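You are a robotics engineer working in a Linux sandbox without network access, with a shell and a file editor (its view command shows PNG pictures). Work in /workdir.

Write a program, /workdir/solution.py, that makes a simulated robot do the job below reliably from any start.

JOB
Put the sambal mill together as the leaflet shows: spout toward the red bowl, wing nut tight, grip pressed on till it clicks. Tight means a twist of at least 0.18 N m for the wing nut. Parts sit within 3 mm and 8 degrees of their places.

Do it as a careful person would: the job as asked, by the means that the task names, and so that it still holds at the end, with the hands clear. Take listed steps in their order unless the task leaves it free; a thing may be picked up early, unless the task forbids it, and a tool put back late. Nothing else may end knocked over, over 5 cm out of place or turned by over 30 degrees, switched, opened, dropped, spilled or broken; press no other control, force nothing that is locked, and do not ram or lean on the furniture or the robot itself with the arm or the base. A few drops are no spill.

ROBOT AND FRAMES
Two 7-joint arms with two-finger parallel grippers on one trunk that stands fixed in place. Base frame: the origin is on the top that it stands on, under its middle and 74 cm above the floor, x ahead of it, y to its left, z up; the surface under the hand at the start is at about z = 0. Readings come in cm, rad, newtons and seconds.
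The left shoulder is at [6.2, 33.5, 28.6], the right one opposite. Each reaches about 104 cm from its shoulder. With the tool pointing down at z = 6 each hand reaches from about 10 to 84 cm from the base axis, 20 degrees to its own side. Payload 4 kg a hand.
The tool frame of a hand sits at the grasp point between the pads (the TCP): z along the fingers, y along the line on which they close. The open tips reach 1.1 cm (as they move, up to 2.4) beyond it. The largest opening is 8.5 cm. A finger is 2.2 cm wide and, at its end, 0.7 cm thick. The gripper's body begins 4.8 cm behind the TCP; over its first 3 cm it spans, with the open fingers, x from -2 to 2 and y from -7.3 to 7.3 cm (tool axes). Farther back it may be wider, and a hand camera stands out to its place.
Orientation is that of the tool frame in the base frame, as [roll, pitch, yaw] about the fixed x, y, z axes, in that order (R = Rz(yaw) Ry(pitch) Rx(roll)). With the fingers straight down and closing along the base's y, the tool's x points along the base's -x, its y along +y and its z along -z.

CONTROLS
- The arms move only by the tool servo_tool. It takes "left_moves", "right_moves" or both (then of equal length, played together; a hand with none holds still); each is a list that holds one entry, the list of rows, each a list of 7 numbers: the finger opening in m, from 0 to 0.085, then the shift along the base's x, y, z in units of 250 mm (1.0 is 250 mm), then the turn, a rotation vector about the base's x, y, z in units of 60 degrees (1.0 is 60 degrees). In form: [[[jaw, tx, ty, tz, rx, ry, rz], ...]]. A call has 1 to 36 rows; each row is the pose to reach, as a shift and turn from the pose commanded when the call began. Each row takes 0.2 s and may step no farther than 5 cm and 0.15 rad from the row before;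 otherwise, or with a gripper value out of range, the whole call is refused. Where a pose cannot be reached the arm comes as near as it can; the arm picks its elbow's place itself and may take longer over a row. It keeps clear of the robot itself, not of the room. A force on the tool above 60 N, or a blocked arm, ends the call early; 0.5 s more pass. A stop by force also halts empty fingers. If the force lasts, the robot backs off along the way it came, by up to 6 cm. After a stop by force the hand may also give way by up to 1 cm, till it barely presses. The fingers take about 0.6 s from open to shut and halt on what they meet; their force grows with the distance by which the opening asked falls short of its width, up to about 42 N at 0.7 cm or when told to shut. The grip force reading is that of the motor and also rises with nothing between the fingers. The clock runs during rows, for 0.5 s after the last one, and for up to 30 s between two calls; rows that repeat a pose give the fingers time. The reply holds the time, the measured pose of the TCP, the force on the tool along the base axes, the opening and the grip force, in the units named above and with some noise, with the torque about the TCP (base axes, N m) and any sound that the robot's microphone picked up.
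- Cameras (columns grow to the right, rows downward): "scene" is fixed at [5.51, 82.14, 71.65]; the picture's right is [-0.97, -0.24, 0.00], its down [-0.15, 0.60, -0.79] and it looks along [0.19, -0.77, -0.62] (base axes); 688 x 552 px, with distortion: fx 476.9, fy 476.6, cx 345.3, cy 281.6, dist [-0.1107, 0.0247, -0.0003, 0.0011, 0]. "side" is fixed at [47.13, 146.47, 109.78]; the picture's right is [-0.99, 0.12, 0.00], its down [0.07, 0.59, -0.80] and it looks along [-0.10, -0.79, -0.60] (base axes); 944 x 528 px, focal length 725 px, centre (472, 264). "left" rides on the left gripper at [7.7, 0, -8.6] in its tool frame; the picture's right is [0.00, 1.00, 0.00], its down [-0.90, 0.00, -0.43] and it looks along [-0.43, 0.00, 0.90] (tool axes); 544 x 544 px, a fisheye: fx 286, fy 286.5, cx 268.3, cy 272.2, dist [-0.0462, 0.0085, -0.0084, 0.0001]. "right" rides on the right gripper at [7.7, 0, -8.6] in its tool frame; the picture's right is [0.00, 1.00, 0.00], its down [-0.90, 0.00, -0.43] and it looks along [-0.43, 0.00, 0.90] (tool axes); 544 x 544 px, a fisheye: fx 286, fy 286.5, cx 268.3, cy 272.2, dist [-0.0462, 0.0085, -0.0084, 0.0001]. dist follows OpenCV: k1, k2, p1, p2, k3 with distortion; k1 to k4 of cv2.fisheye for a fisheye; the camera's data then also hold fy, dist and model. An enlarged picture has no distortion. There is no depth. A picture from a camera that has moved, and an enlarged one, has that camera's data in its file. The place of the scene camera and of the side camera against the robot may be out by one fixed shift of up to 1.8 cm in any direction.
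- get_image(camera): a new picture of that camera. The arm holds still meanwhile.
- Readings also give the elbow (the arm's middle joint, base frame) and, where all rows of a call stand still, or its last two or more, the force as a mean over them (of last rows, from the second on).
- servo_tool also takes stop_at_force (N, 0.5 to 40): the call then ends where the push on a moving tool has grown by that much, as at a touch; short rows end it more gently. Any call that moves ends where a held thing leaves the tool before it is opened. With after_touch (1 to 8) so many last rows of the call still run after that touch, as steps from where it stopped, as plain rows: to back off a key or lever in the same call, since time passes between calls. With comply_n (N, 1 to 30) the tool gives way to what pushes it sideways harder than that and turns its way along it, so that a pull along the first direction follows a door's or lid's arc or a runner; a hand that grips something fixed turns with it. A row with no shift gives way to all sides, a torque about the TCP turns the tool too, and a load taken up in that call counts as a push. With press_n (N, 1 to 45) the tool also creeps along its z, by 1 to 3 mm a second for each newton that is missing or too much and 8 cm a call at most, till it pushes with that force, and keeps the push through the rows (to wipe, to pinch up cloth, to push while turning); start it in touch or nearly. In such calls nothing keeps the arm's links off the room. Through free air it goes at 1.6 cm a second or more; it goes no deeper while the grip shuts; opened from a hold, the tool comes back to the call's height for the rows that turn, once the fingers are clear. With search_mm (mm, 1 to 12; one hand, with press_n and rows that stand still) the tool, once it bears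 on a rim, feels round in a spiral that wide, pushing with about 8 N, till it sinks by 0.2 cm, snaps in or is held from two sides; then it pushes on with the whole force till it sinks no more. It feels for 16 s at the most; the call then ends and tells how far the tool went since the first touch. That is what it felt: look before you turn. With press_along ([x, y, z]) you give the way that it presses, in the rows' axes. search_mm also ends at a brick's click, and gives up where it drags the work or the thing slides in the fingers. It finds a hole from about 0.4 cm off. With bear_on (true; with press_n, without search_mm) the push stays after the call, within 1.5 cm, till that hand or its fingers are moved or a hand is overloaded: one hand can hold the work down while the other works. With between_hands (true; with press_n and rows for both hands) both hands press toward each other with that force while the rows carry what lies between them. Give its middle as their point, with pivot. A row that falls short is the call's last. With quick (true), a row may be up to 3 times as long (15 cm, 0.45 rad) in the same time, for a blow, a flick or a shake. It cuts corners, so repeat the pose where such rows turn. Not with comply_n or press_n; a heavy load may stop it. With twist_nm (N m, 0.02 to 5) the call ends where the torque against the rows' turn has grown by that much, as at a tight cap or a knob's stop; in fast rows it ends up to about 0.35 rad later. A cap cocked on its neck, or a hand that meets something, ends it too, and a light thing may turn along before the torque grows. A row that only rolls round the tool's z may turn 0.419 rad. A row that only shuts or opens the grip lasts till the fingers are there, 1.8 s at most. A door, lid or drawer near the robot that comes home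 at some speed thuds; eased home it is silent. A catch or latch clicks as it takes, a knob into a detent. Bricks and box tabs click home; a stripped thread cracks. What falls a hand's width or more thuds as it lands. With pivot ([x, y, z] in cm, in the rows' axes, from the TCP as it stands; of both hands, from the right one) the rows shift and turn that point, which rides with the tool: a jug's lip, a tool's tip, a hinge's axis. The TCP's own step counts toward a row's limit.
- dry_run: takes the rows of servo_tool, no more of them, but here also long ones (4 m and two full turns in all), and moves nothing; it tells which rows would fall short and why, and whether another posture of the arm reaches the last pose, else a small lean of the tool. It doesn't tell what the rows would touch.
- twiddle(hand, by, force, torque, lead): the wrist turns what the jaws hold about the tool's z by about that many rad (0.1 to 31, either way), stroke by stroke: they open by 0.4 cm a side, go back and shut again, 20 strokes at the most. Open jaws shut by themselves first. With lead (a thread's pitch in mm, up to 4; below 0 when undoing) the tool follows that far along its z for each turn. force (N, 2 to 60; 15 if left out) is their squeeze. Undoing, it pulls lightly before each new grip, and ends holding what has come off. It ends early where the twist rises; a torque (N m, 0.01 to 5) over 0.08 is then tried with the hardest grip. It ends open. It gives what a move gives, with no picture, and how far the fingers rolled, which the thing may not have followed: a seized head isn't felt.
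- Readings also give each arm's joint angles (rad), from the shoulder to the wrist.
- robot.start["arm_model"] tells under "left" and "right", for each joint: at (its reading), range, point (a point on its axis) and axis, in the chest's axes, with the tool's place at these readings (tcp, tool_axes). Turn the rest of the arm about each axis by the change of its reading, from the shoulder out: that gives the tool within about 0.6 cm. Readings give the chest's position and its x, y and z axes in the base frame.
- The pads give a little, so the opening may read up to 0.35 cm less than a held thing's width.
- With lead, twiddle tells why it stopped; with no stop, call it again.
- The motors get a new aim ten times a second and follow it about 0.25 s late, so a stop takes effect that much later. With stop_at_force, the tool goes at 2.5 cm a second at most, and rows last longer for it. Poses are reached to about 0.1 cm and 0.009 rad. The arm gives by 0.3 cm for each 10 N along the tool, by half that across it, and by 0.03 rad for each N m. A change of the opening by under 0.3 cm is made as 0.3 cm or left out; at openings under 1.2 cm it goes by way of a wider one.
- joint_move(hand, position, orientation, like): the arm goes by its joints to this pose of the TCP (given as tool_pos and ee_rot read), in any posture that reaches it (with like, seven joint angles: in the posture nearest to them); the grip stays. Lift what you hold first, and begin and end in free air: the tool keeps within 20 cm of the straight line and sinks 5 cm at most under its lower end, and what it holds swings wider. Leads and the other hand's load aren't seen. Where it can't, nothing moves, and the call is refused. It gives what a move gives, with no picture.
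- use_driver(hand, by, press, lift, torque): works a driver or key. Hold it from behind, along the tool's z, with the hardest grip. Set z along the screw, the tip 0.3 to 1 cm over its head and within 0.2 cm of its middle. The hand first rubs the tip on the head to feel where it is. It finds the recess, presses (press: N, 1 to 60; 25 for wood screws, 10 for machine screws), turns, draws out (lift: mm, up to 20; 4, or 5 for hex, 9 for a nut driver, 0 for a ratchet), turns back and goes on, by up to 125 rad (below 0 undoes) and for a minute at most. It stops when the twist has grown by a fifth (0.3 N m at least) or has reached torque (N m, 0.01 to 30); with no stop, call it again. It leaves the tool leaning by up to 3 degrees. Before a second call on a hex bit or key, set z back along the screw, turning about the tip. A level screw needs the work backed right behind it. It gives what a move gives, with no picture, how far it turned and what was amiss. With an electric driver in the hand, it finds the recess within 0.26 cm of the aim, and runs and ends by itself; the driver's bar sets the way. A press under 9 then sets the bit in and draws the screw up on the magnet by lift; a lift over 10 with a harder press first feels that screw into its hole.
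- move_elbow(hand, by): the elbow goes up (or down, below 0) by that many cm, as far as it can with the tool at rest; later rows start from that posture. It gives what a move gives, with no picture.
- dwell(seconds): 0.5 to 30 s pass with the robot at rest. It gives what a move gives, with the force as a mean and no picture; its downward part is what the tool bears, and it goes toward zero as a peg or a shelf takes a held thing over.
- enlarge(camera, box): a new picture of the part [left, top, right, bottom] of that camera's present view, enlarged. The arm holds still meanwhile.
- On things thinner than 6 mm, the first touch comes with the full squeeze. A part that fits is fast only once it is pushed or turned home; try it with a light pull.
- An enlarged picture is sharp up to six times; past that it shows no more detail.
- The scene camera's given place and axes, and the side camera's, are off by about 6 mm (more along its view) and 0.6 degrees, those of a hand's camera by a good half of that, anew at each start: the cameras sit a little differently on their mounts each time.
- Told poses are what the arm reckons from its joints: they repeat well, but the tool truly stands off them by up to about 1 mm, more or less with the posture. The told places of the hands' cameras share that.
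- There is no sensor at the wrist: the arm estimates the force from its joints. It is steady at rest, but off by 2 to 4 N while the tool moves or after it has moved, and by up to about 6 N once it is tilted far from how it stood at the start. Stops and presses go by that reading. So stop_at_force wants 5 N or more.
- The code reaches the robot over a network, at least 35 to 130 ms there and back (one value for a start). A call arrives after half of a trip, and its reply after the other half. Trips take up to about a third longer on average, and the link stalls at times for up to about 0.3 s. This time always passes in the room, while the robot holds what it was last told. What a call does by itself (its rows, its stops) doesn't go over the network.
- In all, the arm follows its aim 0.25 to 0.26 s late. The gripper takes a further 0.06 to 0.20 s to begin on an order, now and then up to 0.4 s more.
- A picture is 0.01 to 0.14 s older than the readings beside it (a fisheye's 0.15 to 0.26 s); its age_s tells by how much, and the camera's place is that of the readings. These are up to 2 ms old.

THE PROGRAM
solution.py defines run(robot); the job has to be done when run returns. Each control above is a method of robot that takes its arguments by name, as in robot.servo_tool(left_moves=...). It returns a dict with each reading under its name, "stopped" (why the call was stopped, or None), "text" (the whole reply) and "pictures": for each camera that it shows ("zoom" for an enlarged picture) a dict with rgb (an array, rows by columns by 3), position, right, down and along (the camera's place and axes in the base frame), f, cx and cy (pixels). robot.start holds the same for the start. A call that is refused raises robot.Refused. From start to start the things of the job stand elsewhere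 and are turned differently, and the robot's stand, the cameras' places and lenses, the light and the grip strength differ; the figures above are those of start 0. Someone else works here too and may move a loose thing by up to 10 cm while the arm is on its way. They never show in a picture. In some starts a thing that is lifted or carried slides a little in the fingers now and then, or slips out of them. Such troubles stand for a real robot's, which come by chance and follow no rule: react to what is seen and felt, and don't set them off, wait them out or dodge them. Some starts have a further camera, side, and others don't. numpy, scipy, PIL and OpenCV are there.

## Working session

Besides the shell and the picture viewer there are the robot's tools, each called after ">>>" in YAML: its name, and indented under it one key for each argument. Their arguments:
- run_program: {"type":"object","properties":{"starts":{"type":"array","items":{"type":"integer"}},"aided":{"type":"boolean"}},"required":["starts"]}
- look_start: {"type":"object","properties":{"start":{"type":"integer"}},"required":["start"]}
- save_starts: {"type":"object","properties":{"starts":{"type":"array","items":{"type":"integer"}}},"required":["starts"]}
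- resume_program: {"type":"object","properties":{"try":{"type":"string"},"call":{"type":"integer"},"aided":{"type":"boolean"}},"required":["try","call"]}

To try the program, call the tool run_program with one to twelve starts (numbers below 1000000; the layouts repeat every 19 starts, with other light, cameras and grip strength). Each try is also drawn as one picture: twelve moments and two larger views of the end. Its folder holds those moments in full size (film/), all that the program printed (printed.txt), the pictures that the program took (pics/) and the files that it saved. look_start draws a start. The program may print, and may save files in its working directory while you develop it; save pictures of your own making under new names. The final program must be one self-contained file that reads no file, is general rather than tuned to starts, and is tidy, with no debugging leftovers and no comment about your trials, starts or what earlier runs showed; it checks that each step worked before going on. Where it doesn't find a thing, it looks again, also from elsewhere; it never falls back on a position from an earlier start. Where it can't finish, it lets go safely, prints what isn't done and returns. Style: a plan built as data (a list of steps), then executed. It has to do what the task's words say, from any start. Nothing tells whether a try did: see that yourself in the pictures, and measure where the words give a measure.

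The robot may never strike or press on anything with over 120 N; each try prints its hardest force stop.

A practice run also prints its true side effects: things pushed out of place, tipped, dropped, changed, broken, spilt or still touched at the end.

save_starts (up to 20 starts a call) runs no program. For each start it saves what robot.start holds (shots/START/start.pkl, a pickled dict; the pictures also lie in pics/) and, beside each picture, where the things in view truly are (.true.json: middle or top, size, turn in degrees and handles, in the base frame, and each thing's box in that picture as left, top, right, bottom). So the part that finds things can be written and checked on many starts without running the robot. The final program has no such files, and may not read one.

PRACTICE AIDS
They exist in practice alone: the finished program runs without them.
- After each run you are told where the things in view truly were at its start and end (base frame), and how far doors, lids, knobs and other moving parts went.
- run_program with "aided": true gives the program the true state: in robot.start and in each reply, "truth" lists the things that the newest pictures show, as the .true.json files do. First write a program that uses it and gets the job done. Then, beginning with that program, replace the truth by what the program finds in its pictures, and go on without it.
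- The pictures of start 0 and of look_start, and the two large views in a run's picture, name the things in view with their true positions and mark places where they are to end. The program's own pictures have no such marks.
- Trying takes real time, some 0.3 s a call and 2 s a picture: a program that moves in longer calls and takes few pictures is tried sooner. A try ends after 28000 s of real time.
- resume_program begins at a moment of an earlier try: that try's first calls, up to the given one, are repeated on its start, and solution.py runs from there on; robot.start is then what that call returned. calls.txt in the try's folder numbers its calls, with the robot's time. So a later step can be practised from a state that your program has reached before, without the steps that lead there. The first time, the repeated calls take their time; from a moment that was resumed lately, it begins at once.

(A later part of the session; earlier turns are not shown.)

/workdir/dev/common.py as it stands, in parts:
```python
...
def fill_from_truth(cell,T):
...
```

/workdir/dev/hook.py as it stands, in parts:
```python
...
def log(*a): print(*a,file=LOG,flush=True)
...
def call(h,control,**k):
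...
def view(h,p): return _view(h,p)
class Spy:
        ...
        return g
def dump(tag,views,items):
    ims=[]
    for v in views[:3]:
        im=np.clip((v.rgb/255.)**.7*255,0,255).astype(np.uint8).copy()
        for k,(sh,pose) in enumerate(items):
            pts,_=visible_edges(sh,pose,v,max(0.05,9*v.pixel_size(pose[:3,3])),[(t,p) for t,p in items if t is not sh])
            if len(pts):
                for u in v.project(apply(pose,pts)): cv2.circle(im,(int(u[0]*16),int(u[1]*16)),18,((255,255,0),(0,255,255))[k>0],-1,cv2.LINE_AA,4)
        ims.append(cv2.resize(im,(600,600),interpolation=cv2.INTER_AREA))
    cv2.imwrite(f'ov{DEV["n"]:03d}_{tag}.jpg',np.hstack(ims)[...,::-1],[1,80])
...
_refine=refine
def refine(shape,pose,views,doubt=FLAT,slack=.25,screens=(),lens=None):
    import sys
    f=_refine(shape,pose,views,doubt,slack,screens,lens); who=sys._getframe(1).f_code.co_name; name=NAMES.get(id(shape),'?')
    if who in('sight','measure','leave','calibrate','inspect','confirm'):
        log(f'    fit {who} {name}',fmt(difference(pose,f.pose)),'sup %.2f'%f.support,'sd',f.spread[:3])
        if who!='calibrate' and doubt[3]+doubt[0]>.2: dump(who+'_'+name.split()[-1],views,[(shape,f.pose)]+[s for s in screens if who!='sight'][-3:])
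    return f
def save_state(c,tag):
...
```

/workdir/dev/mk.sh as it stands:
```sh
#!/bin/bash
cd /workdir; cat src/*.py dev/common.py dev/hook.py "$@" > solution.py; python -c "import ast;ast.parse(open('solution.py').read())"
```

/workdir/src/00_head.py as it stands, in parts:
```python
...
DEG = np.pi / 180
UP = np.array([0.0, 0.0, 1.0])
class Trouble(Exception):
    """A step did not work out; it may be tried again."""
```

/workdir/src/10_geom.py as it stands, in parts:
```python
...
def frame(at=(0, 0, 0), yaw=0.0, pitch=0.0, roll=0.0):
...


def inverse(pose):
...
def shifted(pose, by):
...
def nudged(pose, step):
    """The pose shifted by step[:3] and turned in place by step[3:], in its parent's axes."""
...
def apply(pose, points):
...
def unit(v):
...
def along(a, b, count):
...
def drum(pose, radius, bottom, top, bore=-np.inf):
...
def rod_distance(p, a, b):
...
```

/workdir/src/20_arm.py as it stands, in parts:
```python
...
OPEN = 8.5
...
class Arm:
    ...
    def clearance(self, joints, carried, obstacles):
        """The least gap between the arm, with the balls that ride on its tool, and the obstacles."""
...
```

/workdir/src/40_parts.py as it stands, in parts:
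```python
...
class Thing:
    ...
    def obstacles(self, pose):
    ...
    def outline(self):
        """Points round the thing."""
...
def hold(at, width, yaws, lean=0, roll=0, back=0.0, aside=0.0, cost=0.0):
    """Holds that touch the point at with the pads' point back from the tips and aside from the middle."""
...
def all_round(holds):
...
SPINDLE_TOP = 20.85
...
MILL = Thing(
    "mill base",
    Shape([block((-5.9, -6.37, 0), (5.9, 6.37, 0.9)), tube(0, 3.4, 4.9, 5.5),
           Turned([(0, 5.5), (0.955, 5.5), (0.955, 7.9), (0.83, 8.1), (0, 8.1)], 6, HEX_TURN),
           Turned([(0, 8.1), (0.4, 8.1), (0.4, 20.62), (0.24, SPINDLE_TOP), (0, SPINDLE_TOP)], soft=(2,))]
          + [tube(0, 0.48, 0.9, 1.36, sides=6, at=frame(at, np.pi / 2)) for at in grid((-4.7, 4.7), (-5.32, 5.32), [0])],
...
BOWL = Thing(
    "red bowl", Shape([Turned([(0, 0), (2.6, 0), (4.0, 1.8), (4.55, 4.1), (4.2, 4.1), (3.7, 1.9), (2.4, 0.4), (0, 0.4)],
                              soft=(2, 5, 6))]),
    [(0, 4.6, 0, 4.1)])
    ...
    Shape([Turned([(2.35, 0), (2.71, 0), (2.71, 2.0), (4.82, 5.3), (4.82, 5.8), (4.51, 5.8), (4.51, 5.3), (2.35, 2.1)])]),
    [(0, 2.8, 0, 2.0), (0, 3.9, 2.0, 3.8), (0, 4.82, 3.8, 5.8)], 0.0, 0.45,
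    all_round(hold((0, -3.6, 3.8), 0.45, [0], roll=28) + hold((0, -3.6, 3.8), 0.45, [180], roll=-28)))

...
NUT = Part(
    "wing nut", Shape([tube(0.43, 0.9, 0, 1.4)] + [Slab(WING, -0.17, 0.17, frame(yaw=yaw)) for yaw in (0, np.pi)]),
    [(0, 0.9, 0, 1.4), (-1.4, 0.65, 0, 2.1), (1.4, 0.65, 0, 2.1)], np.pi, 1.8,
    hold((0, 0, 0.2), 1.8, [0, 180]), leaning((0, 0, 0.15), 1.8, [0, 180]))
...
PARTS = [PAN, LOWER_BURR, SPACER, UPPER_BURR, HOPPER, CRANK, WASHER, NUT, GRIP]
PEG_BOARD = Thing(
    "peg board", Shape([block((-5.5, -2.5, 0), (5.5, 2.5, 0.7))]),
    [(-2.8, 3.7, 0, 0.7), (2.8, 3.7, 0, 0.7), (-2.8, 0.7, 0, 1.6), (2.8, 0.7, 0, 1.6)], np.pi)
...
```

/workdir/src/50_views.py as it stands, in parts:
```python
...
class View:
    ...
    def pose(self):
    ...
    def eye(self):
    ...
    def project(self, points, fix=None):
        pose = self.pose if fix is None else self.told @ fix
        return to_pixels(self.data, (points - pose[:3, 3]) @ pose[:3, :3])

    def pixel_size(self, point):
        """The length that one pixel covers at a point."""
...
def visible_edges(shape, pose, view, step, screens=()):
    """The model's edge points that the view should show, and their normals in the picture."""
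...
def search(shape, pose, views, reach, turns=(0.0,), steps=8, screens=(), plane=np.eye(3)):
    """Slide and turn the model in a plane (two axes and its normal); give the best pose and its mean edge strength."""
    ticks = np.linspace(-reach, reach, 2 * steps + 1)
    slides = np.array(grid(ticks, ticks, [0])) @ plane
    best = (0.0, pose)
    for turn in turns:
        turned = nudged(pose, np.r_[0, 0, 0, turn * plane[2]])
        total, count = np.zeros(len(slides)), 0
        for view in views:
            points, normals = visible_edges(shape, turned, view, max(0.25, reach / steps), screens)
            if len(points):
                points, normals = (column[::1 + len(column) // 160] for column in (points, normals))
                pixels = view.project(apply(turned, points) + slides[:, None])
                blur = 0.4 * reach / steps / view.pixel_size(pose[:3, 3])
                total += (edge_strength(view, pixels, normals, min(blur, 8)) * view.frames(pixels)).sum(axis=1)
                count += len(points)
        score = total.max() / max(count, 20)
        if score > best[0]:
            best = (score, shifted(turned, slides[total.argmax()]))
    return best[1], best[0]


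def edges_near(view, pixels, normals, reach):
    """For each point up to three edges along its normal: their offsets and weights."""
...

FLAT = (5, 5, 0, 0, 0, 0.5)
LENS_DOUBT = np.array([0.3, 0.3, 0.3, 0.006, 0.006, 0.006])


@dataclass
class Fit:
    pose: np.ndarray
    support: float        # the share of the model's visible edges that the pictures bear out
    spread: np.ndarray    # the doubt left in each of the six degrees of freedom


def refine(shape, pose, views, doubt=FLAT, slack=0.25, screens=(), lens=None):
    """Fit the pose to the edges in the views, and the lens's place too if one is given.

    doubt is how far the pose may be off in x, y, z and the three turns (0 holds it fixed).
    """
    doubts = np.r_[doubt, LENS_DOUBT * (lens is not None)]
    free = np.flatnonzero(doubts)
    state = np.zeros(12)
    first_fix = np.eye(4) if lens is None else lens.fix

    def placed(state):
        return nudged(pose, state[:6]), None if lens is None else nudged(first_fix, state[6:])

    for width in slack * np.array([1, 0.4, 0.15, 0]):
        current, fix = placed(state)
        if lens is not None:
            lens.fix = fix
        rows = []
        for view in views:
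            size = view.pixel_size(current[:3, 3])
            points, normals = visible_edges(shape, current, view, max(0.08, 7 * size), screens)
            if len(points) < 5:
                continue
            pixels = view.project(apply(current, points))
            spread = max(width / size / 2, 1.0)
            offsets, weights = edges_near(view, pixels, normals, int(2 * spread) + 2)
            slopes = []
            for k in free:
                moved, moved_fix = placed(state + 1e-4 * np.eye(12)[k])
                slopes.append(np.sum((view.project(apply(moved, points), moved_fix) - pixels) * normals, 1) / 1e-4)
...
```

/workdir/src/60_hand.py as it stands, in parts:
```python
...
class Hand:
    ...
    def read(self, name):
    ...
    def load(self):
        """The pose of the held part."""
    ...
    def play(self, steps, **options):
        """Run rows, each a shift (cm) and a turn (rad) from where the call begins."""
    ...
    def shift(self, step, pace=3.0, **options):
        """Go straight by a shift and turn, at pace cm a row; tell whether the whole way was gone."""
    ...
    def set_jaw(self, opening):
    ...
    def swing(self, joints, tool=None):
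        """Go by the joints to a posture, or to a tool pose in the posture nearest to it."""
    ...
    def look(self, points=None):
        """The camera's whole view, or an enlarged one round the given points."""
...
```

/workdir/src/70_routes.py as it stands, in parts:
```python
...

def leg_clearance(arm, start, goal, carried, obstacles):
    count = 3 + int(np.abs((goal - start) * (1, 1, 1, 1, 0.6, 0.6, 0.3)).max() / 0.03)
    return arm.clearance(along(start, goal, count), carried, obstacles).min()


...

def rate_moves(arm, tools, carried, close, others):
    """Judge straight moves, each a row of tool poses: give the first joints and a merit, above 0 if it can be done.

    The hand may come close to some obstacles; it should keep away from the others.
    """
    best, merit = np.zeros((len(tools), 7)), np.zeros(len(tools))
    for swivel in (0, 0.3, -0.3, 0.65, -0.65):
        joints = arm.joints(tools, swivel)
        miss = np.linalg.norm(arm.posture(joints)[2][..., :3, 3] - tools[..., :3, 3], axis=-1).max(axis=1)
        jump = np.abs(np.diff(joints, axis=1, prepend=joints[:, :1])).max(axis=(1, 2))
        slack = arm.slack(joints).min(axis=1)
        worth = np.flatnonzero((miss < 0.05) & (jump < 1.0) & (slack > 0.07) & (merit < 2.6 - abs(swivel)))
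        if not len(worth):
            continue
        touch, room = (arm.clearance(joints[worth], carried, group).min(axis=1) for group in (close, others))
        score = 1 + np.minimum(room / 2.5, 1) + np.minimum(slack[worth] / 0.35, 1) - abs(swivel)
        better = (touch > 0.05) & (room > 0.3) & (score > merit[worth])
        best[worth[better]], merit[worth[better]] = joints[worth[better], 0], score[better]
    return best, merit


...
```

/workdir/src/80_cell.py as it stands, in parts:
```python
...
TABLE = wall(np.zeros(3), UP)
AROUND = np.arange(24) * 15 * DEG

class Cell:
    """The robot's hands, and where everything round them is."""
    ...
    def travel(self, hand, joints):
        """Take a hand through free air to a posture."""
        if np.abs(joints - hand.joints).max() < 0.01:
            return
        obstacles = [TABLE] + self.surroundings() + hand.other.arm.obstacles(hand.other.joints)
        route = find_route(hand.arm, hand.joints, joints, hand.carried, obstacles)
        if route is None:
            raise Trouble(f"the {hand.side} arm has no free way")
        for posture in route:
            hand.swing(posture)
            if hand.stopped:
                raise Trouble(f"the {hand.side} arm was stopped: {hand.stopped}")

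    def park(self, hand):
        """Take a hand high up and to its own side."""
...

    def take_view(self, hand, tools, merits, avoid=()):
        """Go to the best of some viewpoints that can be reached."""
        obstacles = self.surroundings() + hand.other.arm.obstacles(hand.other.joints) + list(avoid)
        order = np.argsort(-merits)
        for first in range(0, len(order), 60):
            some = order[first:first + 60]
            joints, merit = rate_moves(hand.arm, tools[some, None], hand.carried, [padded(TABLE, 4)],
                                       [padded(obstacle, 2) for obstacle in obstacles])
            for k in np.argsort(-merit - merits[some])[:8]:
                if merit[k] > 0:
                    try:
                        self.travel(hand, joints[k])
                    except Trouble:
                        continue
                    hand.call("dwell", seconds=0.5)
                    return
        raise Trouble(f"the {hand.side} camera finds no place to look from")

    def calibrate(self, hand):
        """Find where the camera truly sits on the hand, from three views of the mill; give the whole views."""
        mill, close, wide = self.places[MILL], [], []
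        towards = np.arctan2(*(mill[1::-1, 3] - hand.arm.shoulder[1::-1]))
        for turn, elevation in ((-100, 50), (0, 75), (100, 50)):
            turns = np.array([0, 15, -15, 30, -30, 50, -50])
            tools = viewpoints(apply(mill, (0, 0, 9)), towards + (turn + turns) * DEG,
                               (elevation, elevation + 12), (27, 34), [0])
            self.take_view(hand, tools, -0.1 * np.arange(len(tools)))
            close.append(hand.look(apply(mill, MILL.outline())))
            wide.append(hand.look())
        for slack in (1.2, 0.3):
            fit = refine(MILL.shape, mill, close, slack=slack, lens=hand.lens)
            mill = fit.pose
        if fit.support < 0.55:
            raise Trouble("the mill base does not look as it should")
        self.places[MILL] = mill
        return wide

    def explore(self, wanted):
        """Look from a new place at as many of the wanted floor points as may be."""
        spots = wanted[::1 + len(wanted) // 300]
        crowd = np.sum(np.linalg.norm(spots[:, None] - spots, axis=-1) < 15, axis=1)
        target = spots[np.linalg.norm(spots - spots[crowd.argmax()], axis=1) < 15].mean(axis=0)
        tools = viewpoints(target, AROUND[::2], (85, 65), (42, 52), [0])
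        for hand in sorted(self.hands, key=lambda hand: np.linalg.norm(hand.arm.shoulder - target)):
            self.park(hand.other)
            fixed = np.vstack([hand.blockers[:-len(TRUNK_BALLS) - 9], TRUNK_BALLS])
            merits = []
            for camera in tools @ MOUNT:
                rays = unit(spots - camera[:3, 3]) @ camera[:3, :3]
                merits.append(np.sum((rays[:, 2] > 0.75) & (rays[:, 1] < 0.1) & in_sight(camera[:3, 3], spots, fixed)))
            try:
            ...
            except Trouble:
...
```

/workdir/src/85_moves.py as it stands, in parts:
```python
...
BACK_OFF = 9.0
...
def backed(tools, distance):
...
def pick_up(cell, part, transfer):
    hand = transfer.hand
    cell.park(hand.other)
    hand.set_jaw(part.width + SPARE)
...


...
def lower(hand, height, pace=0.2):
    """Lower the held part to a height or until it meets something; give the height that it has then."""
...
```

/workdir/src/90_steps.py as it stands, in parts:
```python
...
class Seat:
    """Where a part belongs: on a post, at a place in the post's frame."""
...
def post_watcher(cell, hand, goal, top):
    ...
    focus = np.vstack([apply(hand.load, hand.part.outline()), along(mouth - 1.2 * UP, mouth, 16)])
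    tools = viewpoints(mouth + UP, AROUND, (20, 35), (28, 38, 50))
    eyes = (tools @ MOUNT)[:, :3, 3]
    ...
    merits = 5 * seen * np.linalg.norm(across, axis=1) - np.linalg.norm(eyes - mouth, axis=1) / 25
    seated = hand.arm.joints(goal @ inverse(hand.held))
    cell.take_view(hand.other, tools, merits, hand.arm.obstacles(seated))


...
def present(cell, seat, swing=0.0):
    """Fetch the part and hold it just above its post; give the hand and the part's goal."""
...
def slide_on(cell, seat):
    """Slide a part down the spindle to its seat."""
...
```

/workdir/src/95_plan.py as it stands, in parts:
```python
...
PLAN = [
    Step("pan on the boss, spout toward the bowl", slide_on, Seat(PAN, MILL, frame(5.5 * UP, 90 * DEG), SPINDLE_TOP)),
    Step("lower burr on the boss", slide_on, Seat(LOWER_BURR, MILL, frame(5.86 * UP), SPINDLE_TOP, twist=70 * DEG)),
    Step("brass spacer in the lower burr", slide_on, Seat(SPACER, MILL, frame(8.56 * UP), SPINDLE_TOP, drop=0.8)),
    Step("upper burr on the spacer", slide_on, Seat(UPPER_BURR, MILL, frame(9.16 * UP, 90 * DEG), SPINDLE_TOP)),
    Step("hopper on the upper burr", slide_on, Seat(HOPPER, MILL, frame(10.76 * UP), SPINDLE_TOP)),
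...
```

View /tmp/m.png

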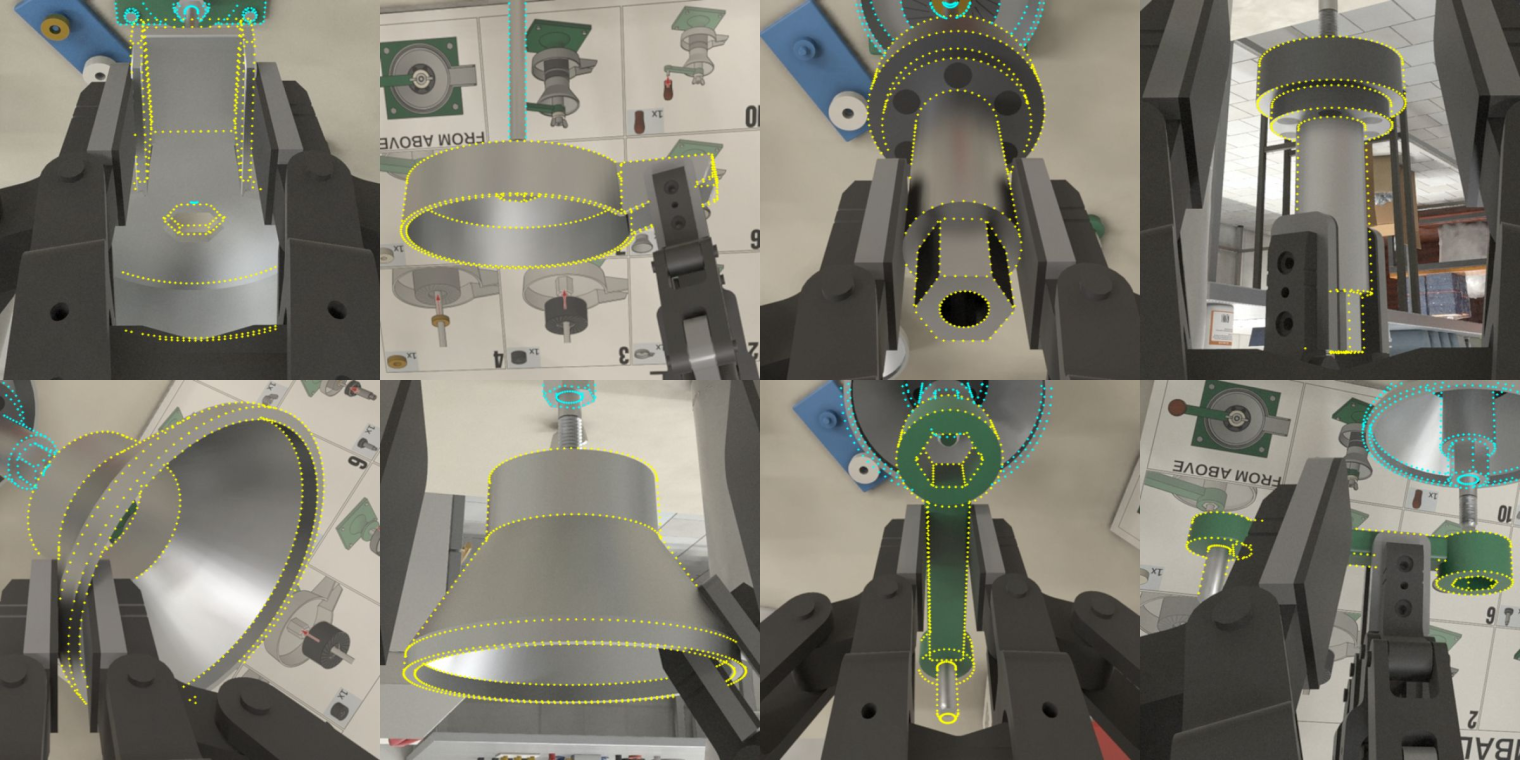

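```bash
cd /workdir/runs/013_start0 && sed -n '/== crank/,$p' log.txt | grep -v "fit sight\|force': 9" | sed -e "s/{'stop_at_force': /sf/; s/ sd \[.*//; s/  */ /g; s/stopped in row.*/STOP/" | cut -c1-130 | head -36; grep -n joint_move calls.txt | tail -4 | cut -c1-300
```

```text
== crank on the upper burr's hexagon cpu 45
[209 449s] r joint [ 35.01 -46.55 42.54] F [-0.2 -0.1 1.6] Mz 0.27 w 4.84 
[210 450s] l servo [20.75 -1.65 24.22] F [-0.3 0.1 0.2] Mz -0.01 w 2.88 
[211 456s] l joint [ 41.76 -26.44 11.65] F [-1.4 0.4 1. ] Mz -0.02 w 2.88 
[223 468s] l servo [ 41.66 -26.67 2.67] F [-0.1 0.8 1. ] Mz 0.05 w 1.6 
[224 470s] l servo [ 41.65 -26.7 4.68] z=2.02 F [0.1 0.7 0. ] Mz -0.16 w 1.6 
[225 471s] l servo [ 41.7 -26.66 11.65] z=8.99 F [-0.9 -0.7 -0.8] Mz -0.01 w 1.6 
[226 481s] l joint [28.95 -0.31 26.51] z=23.84 F [-0.3 0.1 -0.7] Mz 0.02 w 1.6 
[227 487s] r joint [ 21.93 -16.92 44.17] F [-1.3 -1.2 0.8] Mz 0.33 w 4.84 
[228 489s] r joint [ 12.11 -11.19 44.16] F [ 0.4 -1.2 0. ] Mz 0.04 w 4.84 
[229 491s] r joint [14.04 -0.98 34.75] F [-3.2 -0.9 2.4] Mz 0.25 w 4.84 
[230 492s] r joint [14.08 -1.06 27.78] F [-0.8 -1.6 3.4] Mz 0.18 w 4.84 
 fit measure mill base [-0.01 0.09 0. ] [0. 0. 0.] sup 0.38
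 fit measure mill base [-0.01 -0.02 -0.05] [0. 0. 0.] sup 0.69
 fit measure crank [-0.08 -0.05 0.06] [0.4 0.2 0.5] sup 0.57
 fit measure mill base [-0.02 -0.02 0.22] [0. 0. 0.] sup 0.77
 fit measure mill base [ 0. 0.01 -0.05] [0. 0. 0.] sup 0.68
 fit measure crank [-0.04 0.16 -0.05] [-0.3 0.1 0. ] sup 0.59
[239 505s] l servo sf7.0} [29. -0.23 19.69] z=17.03 F [0.4 0.6 2.1] Mz 0.12 w 1.6 STOP
[240 506s] l servo [29. -0.23 19.68] F [0.6 0.4 1.5] Mz 0.12 w 2.2 
[241 508s] l servo [28.99 -0.2 28.74] F [-1.3 0.2 -0.1] Mz -0.18 w 2.2 
 fit leave crank [-0.04 -0.03 0.18] [ 5.2 1. -0.5] sup 0.75
 TRUTH {'centre': [29.0, -2.1, 18.2], 'yaw': -90.0, 'foot_top_z': [16.1, 20.2]}
STATE 6 243
== nylon washer on the crank cpu 52
 TROUBLE the right arm has no free way
[244 512s] l servo [28.95 -0.18 28.67] F [-1.4 0.4 0. ] Mz -0.15 w 3.04 
[245 513s] r servo [14.11 -1.02 27.73] F [-1.6 -1.8 2.9] Mz 0.19 w 5.64 
== nylon washer on the crank cpu 55
 TROUBLE the right arm has no free way
[246 517s] l servo [28.96 -0.18 28.67] F [-1.4 0.4 0.1] Mz -0.14 w 3.84 
[247 518s] r servo [14.11 -1.02 27.73] F [-1.3 -1.7 3. ] Mz 0.18 w 6.44 
== nylon washer on the crank cpu 57
 TROUBLE the right arm has no free way
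[248 522s] l servo [28.96 -0.18 28.67] F [-1.5 0.4 0. ] Mz -0.14 w 4.63 
[249 523s] r servo [14.11 -1.02 27.73] F [-1.4 -1.7 3. ] Mz 0.17 w 7.24 
227:227 486.6 s joint_move
228:228 488.6 s joint_move
229:229 490.9 s joint_move
230:230 492.2 s joint_move
```

```bash
cd /workdir && python - <<'EOF'
def sub(path, old, new):
    s=open(path).read(); assert s.count(old)==1,(path,old,s.count(old)); open(path,'w').write(s.replace(old,new))
V='src/50_views.py'
s=open(V).read()
a=s.index('FLAT = (5')
s=s[:a]+'''FLAT = (5, 5, 0, 0, 0, 0.5)


@dataclass
class Fit:
    pose: np.ndarray
    support: float        # the share of the model's visible edges that the pictures bear out
    spread: np.ndarray    # the doubt left in each of the six degrees of freedom
    fixes: list           # for each camera, how it has to be moved in its own axes


def refine(shape, pose, views, doubt=FLAT, slack=0.25, screens=(), camera_doubt=(0,) * 6, anchor=None):
    """Fit the pose to the edges in the views.

    doubt is how far the pose may be off in x, y, z and the three turns (0 holds it fixed), and camera_doubt
    the same for each camera. An anchor, one of the screens, is taken to be in place and shows the cameras' errors.
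    """
    lenses = list(dict.fromkeys(view.lens for view in views))
    doubts = np.r_[doubt, np.tile(camera_doubt, len(lenses))]
    free = np.flatnonzero(doubts)
    state = np.zeros(len(doubts))

    def matches(view, body, width):
        """For each visible edge point: how its pixel moves with the state, and the edges near it."""
        first = 6 + 6 * lenses.index(view.lens)

        def place(state):
            return nudged(pose, state[:6]) if body is shape else anchor[1]

        def project(points, state):
            return view.project(apply(place(state), points), nudged(np.eye(4), state[first:first + 6]))

        size = view.pixel_size(nudged(pose, state[:6])[:3, 3])
        hiding = [screen for screen in [*screens, (shape, nudged(pose, state[:6]))] if screen[0] is not body]
        points, normals = visible_edges(body, place(state), view, max(0.08, 7 * size), hiding)
        if len(points) < 5:
            return None
        pixels, spread = project(points, state), max(width / size / 2, 1.0)
        slopes = [np.sum((project(points, state + 1e-4 * np.eye(len(state))[k]) - pixels) * normals, 1) / 1e-4 for k in free]
        return (np.array(slopes).T, *edges_near(view, pixels, normals, int(2 * spread) + 2),
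                np.full((len(points), 1), spread), np.full((len(points), 1), body is shape))

    for width in slack * np.array([1, 0.4, 0.15, 0]):
        rows = [matches(view, body, width) for view in views for body in [shape] + ([anchor[0]] if anchor else [])]
        if not any(row and row[-1].any() for row in rows):
            return Fit(pose, 0.0, np.array(doubt), [])
        slopes, offsets, weights, spread, own = (np.vstack(column) for column in zip(*filter(None, rows)))
        step = np.zeros(len(free))
        for shrink in (1, 1, 0.8, 0.8, 0.6, 0.6):
            misses = offsets - (slopes @ step)[:, None]
            noise = np.maximum(spread * shrink, 0.9)
            belief = weights * np.exp(-0.5 * (misses / noise) ** 2)
            belief = belief / (belief.sum(axis=1, keepdims=True) + 0.15) / noise ** 2
            normal = slopes.T @ (slopes * belief.sum(axis=1, keepdims=True)) + np.diag(doubts[free] ** -2)
            step = np.linalg.solve(normal, slopes.T @ (belief * offsets).sum(axis=1) - state[free] / doubts[free] ** 2)
        state[free] += step
    left = np.zeros(len(state))
    left[free] = np.sqrt(np.diag(np.linalg.inv(normal)))
    borne_out = np.any((np.abs(misses) < 1.8) & (weights > 0.15), axis=1)
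    return Fit(nudged(pose, state[:6]), float(borne_out[own[:, 0]].mean()), left[:6],
               [nudged(np.eye(4), step) for step in state[6:].reshape(-1, 6)])


'''
open(V,'w').write(s)
sub(V,'pose = self.pose if fix is None else self.told @ fix','pose = self.pose if fix is None else self.pose @ fix')
C='src/80_cell.py'
sub(C,'''        for slack in (1.2, 0.3):
            fit = refine(MILL.shape, mill, close, slack=slack, lens=hand.lens)
            mill = fit.pose
        if fit.support < 0.55:
            raise Trouble("the mill base does not look as it should")
''','''        mill = search(MILL.shape, mill, close, 2.0, np.arange(-6, 7, 3) * DEG)[0]
        for slack in (1.2, 0.6, 0.3):
            fit = refine(MILL.shape, mill, close, slack=slack, camera_doubt=LENS_DOUBT)
            mill, hand.lens.fix = fit.pose, hand.lens.fix @ fit.fixes[0]
        if fit.support < 0.55:
            hand.lens.fix = np.eye(4)
            raise Trouble("the mill base does not look as it should")
''')
sub(C,'''AROUND = ''','''LENS_DOUBT = (0.3, 0.3, 0.3, 0.006, 0.006, 0.006)
AROUND = ''')
sub(V,'return Fit(pose, 0.0, np.array(doubt), [])','return Fit(pose, 0.0, np.array(doubt), [np.eye(4)] * len(lenses))')
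sub(C,'''        route = find_route(hand.arm, hand.joints, joints, hand.carried, obstacles)
        if route is None:
            raise Trouble(f"the {hand.side} arm has no free way")
        for posture in route:
            hand.swing(posture)
            if hand.stopped:
                raise Trouble(f"the {hand.side} arm was stopped: {hand.stopped}")
''','''        refused = []
        for extra in (0, 120, 120, 300):
            for posture in find_route(hand.arm, hand.joints, joints, hand.carried, obstacles, extra, refused):
                try:
                    hand.swing(posture)
                except Trouble:
                    refused.append((hand.joints, posture))
                    break
                if hand.stopped:
                    raise Trouble(f"the {hand.side} arm was stopped: {hand.stopped}")
                if posture is joints:
                    return
        raise NoWay(f"the {hand.side} arm has no free way")
''')
sub(C,'''                    except Trouble:
                        continue
                    hand.call("dwell"''','''                    except NoWay:
                        continue
                    hand.call("dwell"''')
sub(C,'''    def take_view(self''','''    def make_room(self, hand):
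        """Get the other hand out of this one's way."""
        try:
            self.park(hand.other)
        except NoWay:
            self.park(hand)
            self.park(hand.other)

    def take_view(self''')
sub(C,'''            for k in np.argsort(-merit - merits[some])[:8]:
''','''            effort = np.linalg.norm((joints - hand.joints) * JOINT_WEIGHTS, axis=1)
            for k in np.argsort(0.3 * effort - merit - merits[some] - 10 * (merit > 0))[:4]:
''')
sub(C,'self.park(hand.other)\n            fixed','self.make_room(hand)\n            fixed')
sub('src/85_moves.py','cell.park(hand.other)','cell.make_room(hand)')
sub('src/00_head.py','''it may be tried again."""
''','''it may be tried again."""


class NoWay(Trouble):
    """An arm cannot get to where it should."""
''')
R='src/70_routes.py'
s=open(R).read()
a=s.index('def leg_clearance'); b=s.index('def rate_moves')
s=s[:a]+'''JOINT_WEIGHTS = np.array([1, 1.5, 1, 1, 0.5, 0.5, 0.25])
DICE = np.random.default_rng(0)


def leg_is_free(arm, start, goal, carried, obstacles, margin):
    """Whether a straight joint move keeps its distance, and stays as near the direct line as the robot demands."""
    joints = along(start, goal, 3 + int(np.abs((goal - start) * (1, 1, 1, 1, 0.6, 0.6, 0.3)).max() / 0.03))
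    path = arm.posture(joints)[2][:, :3, 3]
    return (rod_distance(path, path[0], path[-1]).max() < 17 and path[:, 2].min() > path[[0, -1], 2].min() - 4
            and arm.clearance(joints, carried, obstacles).min() > margin)


def find_route(arm, start, goal, carried, obstacles, extra=0, refused=()):
    """Postures to pass through, the goal last, with straight joint moves between them; none if there is no way.

    So many extra postures are drawn at random, and the refused moves are left out.
    """
    stops = [start, goal]
    for joints in (start, goal):
        tool = arm.posture(joints)[2]
        outward = unit((tool[:3, 3] - arm.shoulder) * (1, 1, 0))
        stops += [arm.joints(shifted(tool, out * outward + rise * UP))
                  for rise in (0, 7, 15, 25, 35) for out in (0, 9)]
    for share in (0.25, 0.5, 0.75):
        between = start + share * (goal - start)
        for lift, bend in ((0.1, 1.3), (0.1, 1.7), (0.4, 1.0), (0.4, 1.5), (-0.2, 1.6), (0.0, 0.9)):
            stops.append(np.array([between[0], lift, 0, bend, 0, min(np.pi - lift - bend, 1.9), between[6]]))
    drawn = np.array(stops)[DICE.integers(len(stops), size=extra)] + DICE.normal(0, 0.15, (extra, 7)) / JOINT_WEIGHTS
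    stops = np.vstack([stops, drawn])
    room, tools = arm.clearance(stops, carried, obstacles), arm.posture(stops)[2]
    upright = tools[:, 2, 2] < max(tools[:2, 2, 2].max(), -0.5) + 0.1
    usable = (np.arange(len(stops)) < 2) | (room > 1.5) & (arm.slack(stops) > 0.03) & upright
    stops, room = stops[usable], room[usable]
    cost = 0.3 + np.linalg.norm((stops[:, None] - stops) * JOINT_WEIGHTS, axis=-1)
    for move in refused:
        cost[np.ix_(*(np.abs(stops - end).max(axis=1) < 0.05 for end in move))] = np.inf
    checked = set()
    while len(checked) < 600:
        lengths, previous = csgraph.dijkstra(cost, indices=0, return_predecessors=True)
        if not np.isfinite(lengths[1]):
            break
        path = [1]
        while path[0] != 0:
            path.insert(0, previous[path[0]])
        for a, b in zip(path, path[1:]):
            if (a, b) not in checked:
                checked.add((a, b))
                if not leg_is_free(arm, stops[a], stops[b], carried, obstacles, min(2.8, room[a], room[b]) - 0.3):
                    cost[a, b] = np.inf
                    break
        else:
            return [*stops[path[1:-1]], goal]
    return []


'''+s[b:]
open(R,'w').write(s)
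S='src/90_steps.py'
sub(S,'''    for view in views:
        hiding = [screen for screen in screens if screen[0] is not post.shape] + [(part.shape, guess)]
        fit = refine(post.shape, cell.places[post], [view], (0.12, 0.12, 0.12, 0, 0, 0), 0.3, hiding)
        view.told = shifted(view.told, cell.places[post][:3, 3] - fit.pose[:3, 3])
    fit = refine(part.shape, guess, views, (0.3, 0.3, 0.3, 0.04, 0.04, 0.06 * bool(part.period)), 0.4, screens)
''','''    fit = refine(part.shape, guess, views, (0.3, 0.3, 0.3, 0.04, 0.04, 0.06 * bool(part.period)), 0.4, screens,
                 (0.08, 0.08, 0.08, 0, 0, 0), (post.shape, cell.places[post]))
''')
sub(S,'(20, 35), (28, 38, 50))','(18, 32), (28, 38, 50), (-12, -25))')
sub(S,'''    seated = hand.arm.joints(goal @ inverse(hand.held))
    cell.take_view(hand.other, tools, merits, hand.arm.obstacles(seated))
''','''    seated = goal @ inverse(hand.held)
    needed = [obstacle for tool in (seated, backed(seated, BACK_OFF)) for obstacle in hand.arm.obstacles(hand.arm.joints(tool))]
    hand.other.set_jaw(OPEN)
    cell.take_view(hand.other, tools, merits, needed + [drum(frame(mouth), 14, -20, 25)])
''')
sub('src/40_parts.py','''0.0, 0.45,
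    all_round(hold((0, -3.6, 3.8), 0.45, [0], roll=28) + hold((0, -3.6, 3.8), 0.45, [180], roll=-28)))''','''0.0, 0.7,
    all_round(hold((0, -3.6, 3.8), 0.7, [0], roll=28) + hold((0, -3.6, 3.8), 0.7, [180], roll=-28)))''')
H='dev/hook.py'
sub(H,'''def refine(shape,pose,views,doubt=FLAT,slack=.25,screens=(),lens=None):
    import sys
    f=_refine(shape,pose,views,doubt,slack,screens,lens)''','''def refine(shape,pose,views,doubt=FLAT,slack=.25,screens=(),camera_doubt=(0,)*6,anchor=None):
    import sys
    f=_refine(shape,pose,views,doubt,slack,screens,camera_doubt,anchor)''')
sub(H,"""'sd',f.spread[:3])""","""*([x[:3,3] for x in f.fixes] if any(camera_doubt) else []))""")
sub(H,"""[(shape,f.pose)]+[s for s in screens if who!='sight'][-3:])""","""[(shape,f.pose)]+([anchor] if anchor else []),screens,f.fixes)""")
sub(H,"def dump(tag,views,items):","def dump(tag,views,items,screens=(),fixes=None):")
sub(H,"[(t,p) for t,p in items if t is not sh])","[(t,p) for t,p in list(items)+list(screens) if t is not sh])")
sub(H,"for u in v.project(apply(pose,pts)):","for u in v.project(apply(pose,pts),fixes[list(dict.fromkeys(w.lens for w in views)).index(v.lens)] if fixes else None):")
EOF
cat > dev/resume.py <<'EOF'
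def restore(robot):
    st=pickle.loads(zlib.decompress(base64.b64decode(STATE))); by={t.name:t for t in PARTS+[MILL,BOWL,PEG_BOARD]}
    robot=Spy(robot); robot.start={**robot.start,**st['start']}; DEV['T']={**st['T'],**DEV['T']}; DEV['n']=st['n']
    c=Cell(robot); DEV['cell']=c; fill_from_truth(c,DEV['T'])
    c.places={by[k]:v for k,v in st['places'].items()}; c.mounted=[by[k] for k in st['mounted']]
    for h,f,j,(p,held) in zip(c.hands,st['fix'],st['jaw'],st['held']): h.lens.fix=f; h.jaw=j; h.part=by.get(p); h.held=held
    Cell.find=truth_find
    return c
EOF
cat > dev/e3.py <<'EOF'
def run(robot):
    c=restore(robot)
    slide_on(c,PLAN[-1].seat); log(DEV['T']['nylon washer'],DEV['T']['crank']); save_state(c,'washer')
    seat=Seat(NUT,MILL,frame(19.46*UP),SPINDLE_TOP)
    NUT.turns=lambda: AROUND
    h,goal=present(c,seat,-np.pi); save_state(c,'nut')
    lower(h,19.4,0.1); log(h.readings['text']); h.other.look(apply(h.load,NUT.outline()*1.5)); log(DEV['T']['wing nut'])
    for k in range(4):
        h.play([np.r_[0,0,0,0,0,-np.pi*(i+1)/16] for i in range(16)],press_n=4,twist_nm=.25)
        if k==0: log(h.readings['text'])
        h.other.look(apply(h.load,NUT.outline()*1.5)); log(DEV['T']['wing nut'])
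        if k==0: h.shift([0,0,.3],.1,stop_at_force=5); log(h.readings['text']); lower(h,h.load[2,3]-.3,.1)
        h.set_jaw(5.5); h.play([np.r_[0,0,0,0,0,np.pi*(i+1)/8] for i in range(8)]); h.set_jaw(.8)
EOF
(echo "STATE='$(cat runs/013_start0/state_6.txt)'" > /tmp/st.py); dev/mk.sh dev/resume.py /tmp/st.py dev/e3.py
```

```text
(no output)
```

>>> resume_program:
  try: "013_start0"
  call: 243
  aided: true

```text
start 0: the program crashed; ended at 622 s after 73 calls; force stops 0; side effects: mill washer is still touched; picture: runs/014_start0/film.png
truly, at the start (base frame, cm): spouted pan middle [28.0, 28.4, 1.2], turned -167.0 degrees; lower burr middle [42.3, 17.4, 1.5], turned 106.0 degrees; brass spacer middle [18.4, -2.9, 1.9], turned -57.0 degrees; upper burr middle [34.2, -18.8, 4.7], turned 162.0 degrees; hopper middle [21.0, -29.3, 2.9], turned -156.0 degrees; crank middle [41.8, -24.9, 1.5], turned 89.0 degrees; nylon washer middle [21.5, -7.6, 2.1], turned -57.0 degrees; wing nut middle [17.8, 45.2, 1.0], turned -128.0 degrees; crank grip middle [16.9, 13.8, 2.9], turned 19.0 degrees; sambal bowl middle [29.0, 14.5, 2.1], turned 180.0 degrees; leaflet middle [59.7, 3.7, 13.3], turned -97.0 degrees
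truly, at the end (base frame, cm): spouted pan middle [29.0, 4.9, 6.7], turned -90.0 degrees; lower burr middle [29.0, 2.9, 7.4], turned -150.0 degrees; brass spacer middle [29.0, 3.0, 8.9], turned 39.0 degrees; upper burr middle [29.0, 3.0, 13.9], turned 91.0 degrees; hopper middle [29.1, 3.0, 13.7], turned 0.0 degrees; crank middle [29.1, -2.2, 18.4], turned -90.0 degrees; nylon washer middle [29.1, 2.9, 20.8], turned 7.0 degrees; wing nut middle [17.8, 45.2, 1.0], turned -128.0 degrees; crank grip middle [16.9, 13.8, 2.9], turned 19.0 degrees; sambal bowl middle [29.0, 14.5, 2.1], turned 180.0 degrees; peg board middle [19.9, -5.2, 1.0], turned -57.0 degrees; leaflet middle [59.7, 3.7, 13.3], turned -97.0 degrees
Traceback (most recent call last):
  File "solution.py", line 1607, in run
    slide_on(c,PLAN[-1].seat); log(DEV['T']['nylon washer'],DEV['T']['crank']); save_state(c,'washer')
    ~~~~~~~~^^^^^^^^^^^^^^^^^
  File "solution.py", line 1448, in slide_on
    raise Trouble(f"the {seat.part.name} does not go down to its seat")
<run_path>.Trouble: the nylon washer does not go down to its seat
```

```bash
cd /workdir; cat > dev/sl.sh <<'EOF'
#!/bin/bash
# short log
grep -v "fit sight\|fit calib\|force': 9\| joint " | sed -e "s/{'stop_at_force': /sf/; s/{'press_n': /pr/; s/  */ /g; s/stopped in row \([0-9]*\) ([a-z ]*):/STOP\1/; s/ servo//; s/the force on the tool changed by/dF/" | cut -c1-${1:-140}
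EOF
chmod +x dev/sl.sh; cd runs/014_start0; ../../dev/sl.sh < log.txt | head -24; ls *.jpg; python - <<'EOF'
import cv2,glob,numpy as np
fs=sorted(glob.glob('ov*measure*.jpg'))
cv2.imwrite('/tmp/m.png',np.vstack([cv2.imread(f) for f in (fs[1],fs[2])]))
EOF
```

```text
[247 522s] l [28.93 -0.17 30.26] F [ 1.4 -0.4 -0.3] Mz -0.16 w 4.4 
[259 546s] l [21.44 -7.55 4.18] F [ 0.7 -1.8 1.6] Mz 0.29 w 2.88 
[260 547s] l [21.44 -7.57 6.14] z=3.56 F [ 1.9 -1. 0.6] Mz -0.06 w 2.88 
[261 548s] l [21.44 -7.59 13.18] z=10.60 F [-0.4 0. -0.8] Mz 0.04 w 2.88 
[264 554s] r [ 34.98 -46.5 42.57] F [-1. 0.9 1.2] Mz 0.01 w 8.53 
 fit measure nylon washer [ 0. -0.08 0.05] [-3.6 -2. -0. ] sup 0.88 [ 0.02 0.02 -0.07] [ 0. -0.05 -0.12]
 fit measure nylon washer [-0.01 -0.03 -0.1 ] [ 0. -0.1 -0. ] sup 0.87 [ 0.01 -0.03 0.01] [ 0.01 -0.09 -0.09]
[275 570s] l sf7.0} [29.01 3.06 22.6 ] z=19.97 F [-0.8 -0.7 2.8] Mz 0.03 w 2.8 STOP9 dF as much as was asked; the commanded pose now lies on
[276 573s] l pr5.0} [28.99 3.03 22.59] z=19.96 F [-0.6 -0.6 4.8] Mz -0.01 w 2.8 
[277 575s] l pr5.0} [29.01 3.06 22.58] z=19.95 F [-0.7 -0.7 4.1] Mz 0.04 w 2.8 
[278 576s] l [29.01 3.05 23.05] z=20.42 F [ 0. -0.3 -0.3] Mz -0.14 w 2.8 
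 fit measure nylon washer [0. 0.05 0.02] [8.6 6.4 0. ] sup 0.85 [ 0.02 -0.02 0.01] [ 0.04 -0.08 -0.05]
[281 577s] l [28.96 2.89 23.03] z=20.42 F [ 0.6 1. -0.1] Mz -0.12 w 2.8 
[282 579s] l sf7.0} [28.93 2.95 22.62] z=20.01 F [-0.1 0.7 1.1] Mz 0.06 w 2.8 STOP5 dF as much as was asked; the commanded pose now lies on 
[283 581s] l pr5.0} [28.93 2.94 22.6 ] z=19.99 F [-1.1 3.2 5.6] Mz 0.09 w 2.8 
[284 584s] l pr5.0} [28.93 2.94 22.58] z=19.97 F [-1.3 3.5 5.6] Mz 0.05 w 2.8 
[285 584s] l [28.96 2.91 22.96] z=20.35 F [-0.9 2.3 -1.3] Mz -0.02 w 2.8 
 fit measure nylon washer [-0. -0.04 0.02] [-0. 0.1 -0. ] sup 0.83 [ 0.03 -0.04 0. ] [ 0. -0.07 -0.09]
[288 586s] l [29.01 2.93 22.99] z=20.40 F [-2.2 1.3 -0.6] Mz -0.02 w 2.8 
[289 588s] l sf7.0} [29.01 2.99 22.57] z=19.98 F [-1.3 -0.5 1.3] Mz 0.08 w 2.8 STOP5 dF as much as was asked; the commanded pose now lies on
[290 590s] l pr5.0} [29. 2.99 22.55] z=19.96 F [-1.8 0.7 4.9] Mz 0.11 w 2.8 
[291 592s] l pr5.0} [29.01 3. 22.53] z=19.94 F [-1.9 0.2 5.5] Mz 0.01 w 2.8 
[292 594s] l [29.01 2.97 22.99] z=20.40 F [-1. -0.5 0.6] Mz -0.11 w 2.8 
 fit measure nylon washer [ 0. 0.02 -0.02] [-0. 0. 0.] sup 0.84 [ 0.01 -0.04 -0.02] [ 0.01 -0.08 -0.03]
ov251_sight_washer.jpg
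ov253_sight_washer.jpg
ov256_sight_washer.jpg
ov258_sight_washer.jpg
ov269_measure_washer.jpg
ov272_measure_washer.jpg
ov280_measure_washer.jpg
ov287_measure_washer.jpg
ov294_measure_washer.jpg
ov301_measure_washer.jpg
ov308_measure_washer.jpg
ov315_measure_washer.jpg
```

View /tmp/m.png

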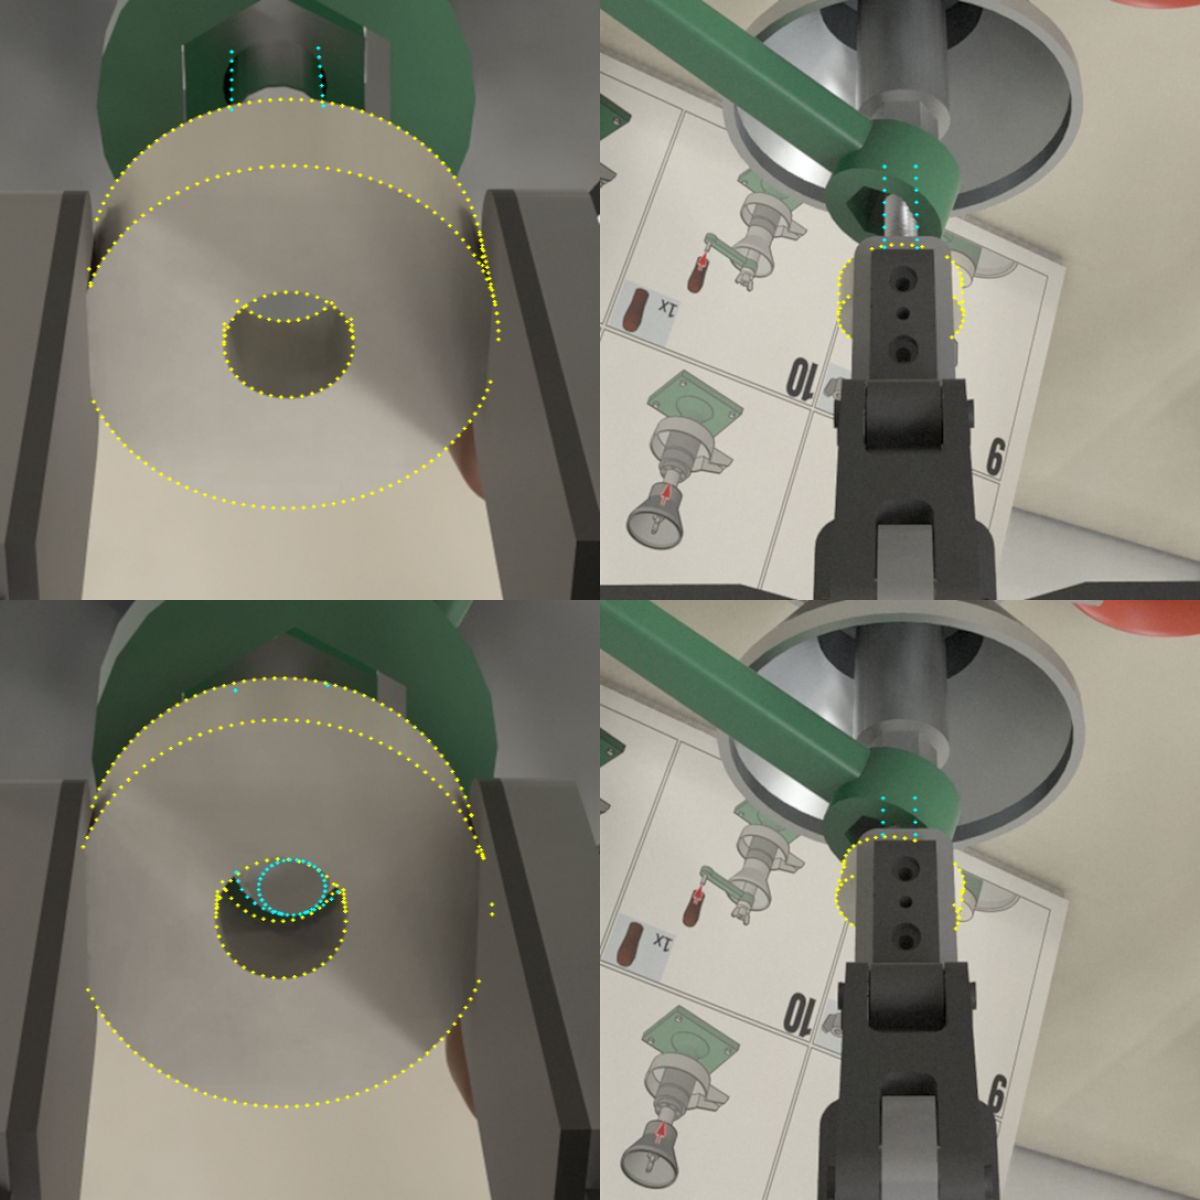

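```bash
cd /workdir; cat > dev/e4.py <<'EOF'
def run(robot):
    c=restore(robot); r=c.hands[1]; vs=[]
    for k in range(6):
        v=r.look(apply(c.places[MILL]@frame((0,0,17.5)),np.vstack([np.eye(3),-np.eye(3)])*3)); t=DEV['T']['crank']
        print(r.readings['clock'],t['centre'],t['foot_top_z'],t['yaw'],DEV['T']['upper burr']['centre'],DEV['T']['upper burr']['foot_top_z']); r.call('dwell',seconds=12)
        vs.append(cv2.resize(v.rgb.astype(np.uint8),(400,400))[::-1,::-1,::-1])
    cv2.imwrite('seq.png',np.vstack([np.hstack(vs[:3]),np.hstack(vs[3:])]))
EOF
dev/mk.sh dev/resume.py /tmp/st.py dev/e4.py; head -12 runs/014_start0/log.txt | cut -c1-120
```

```text
[244 514s] r joint  [ 15.62 -18.18  26.85]  F [-1.3 -0.7  2.2] Mz 0.29 w 4.84 
[245 518s] r joint  [ 28.46 -30.96  44.25]  F [-2.   0.3 -0.8] Mz 0.14 w 4.84 
[246 520s] r joint  [ 34.99 -46.56  42.58]  F [-0.9  0.7  1. ] Mz 0.01 w 4.84 
[247 522s] l servo  [28.93 -0.17 30.26]  F [ 1.4 -0.4 -0.3] Mz -0.16 w 4.4 
[248 532s] l joint  [21.5  -7.58 28.16]  F [0.8 0.9 0.5] Mz -0.01 w 4.4 
[249 535s] l joint  [21.44 -7.55 13.11]  F [0.1 0.2 2. ] Mz 0.14 w 4.4 
    fit sight nylon washer [-0.1   0.01  0.  ] [0. 0. 0.] sup 0.95
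[252 538s] l servo {'stop_at_force': 9.0} [21.45 -7.56  9.58]  F [0.5 0.4 1.5] Mz 0.1 w 4.4 
    fit sight nylon washer [ 0.04 -0.    0.  ] [0. 0. 0.] sup 0.95
[254 541s] l servo {'stop_at_force': 9.0} [21.41 -7.64  6.63]  F [ 0.9 -0.3  2.8] Mz 0.18 w 4.4 
[255 542s] l servo {'stop_at_force': 9.0} [21.44 -7.63  6.65]  F [0.3 0.1 2.8] Mz 0.15 w 4.4 
    fit sight nylon washer [-0.01  0.    0.  ] [0. 0. 0.] sup 0.95
```

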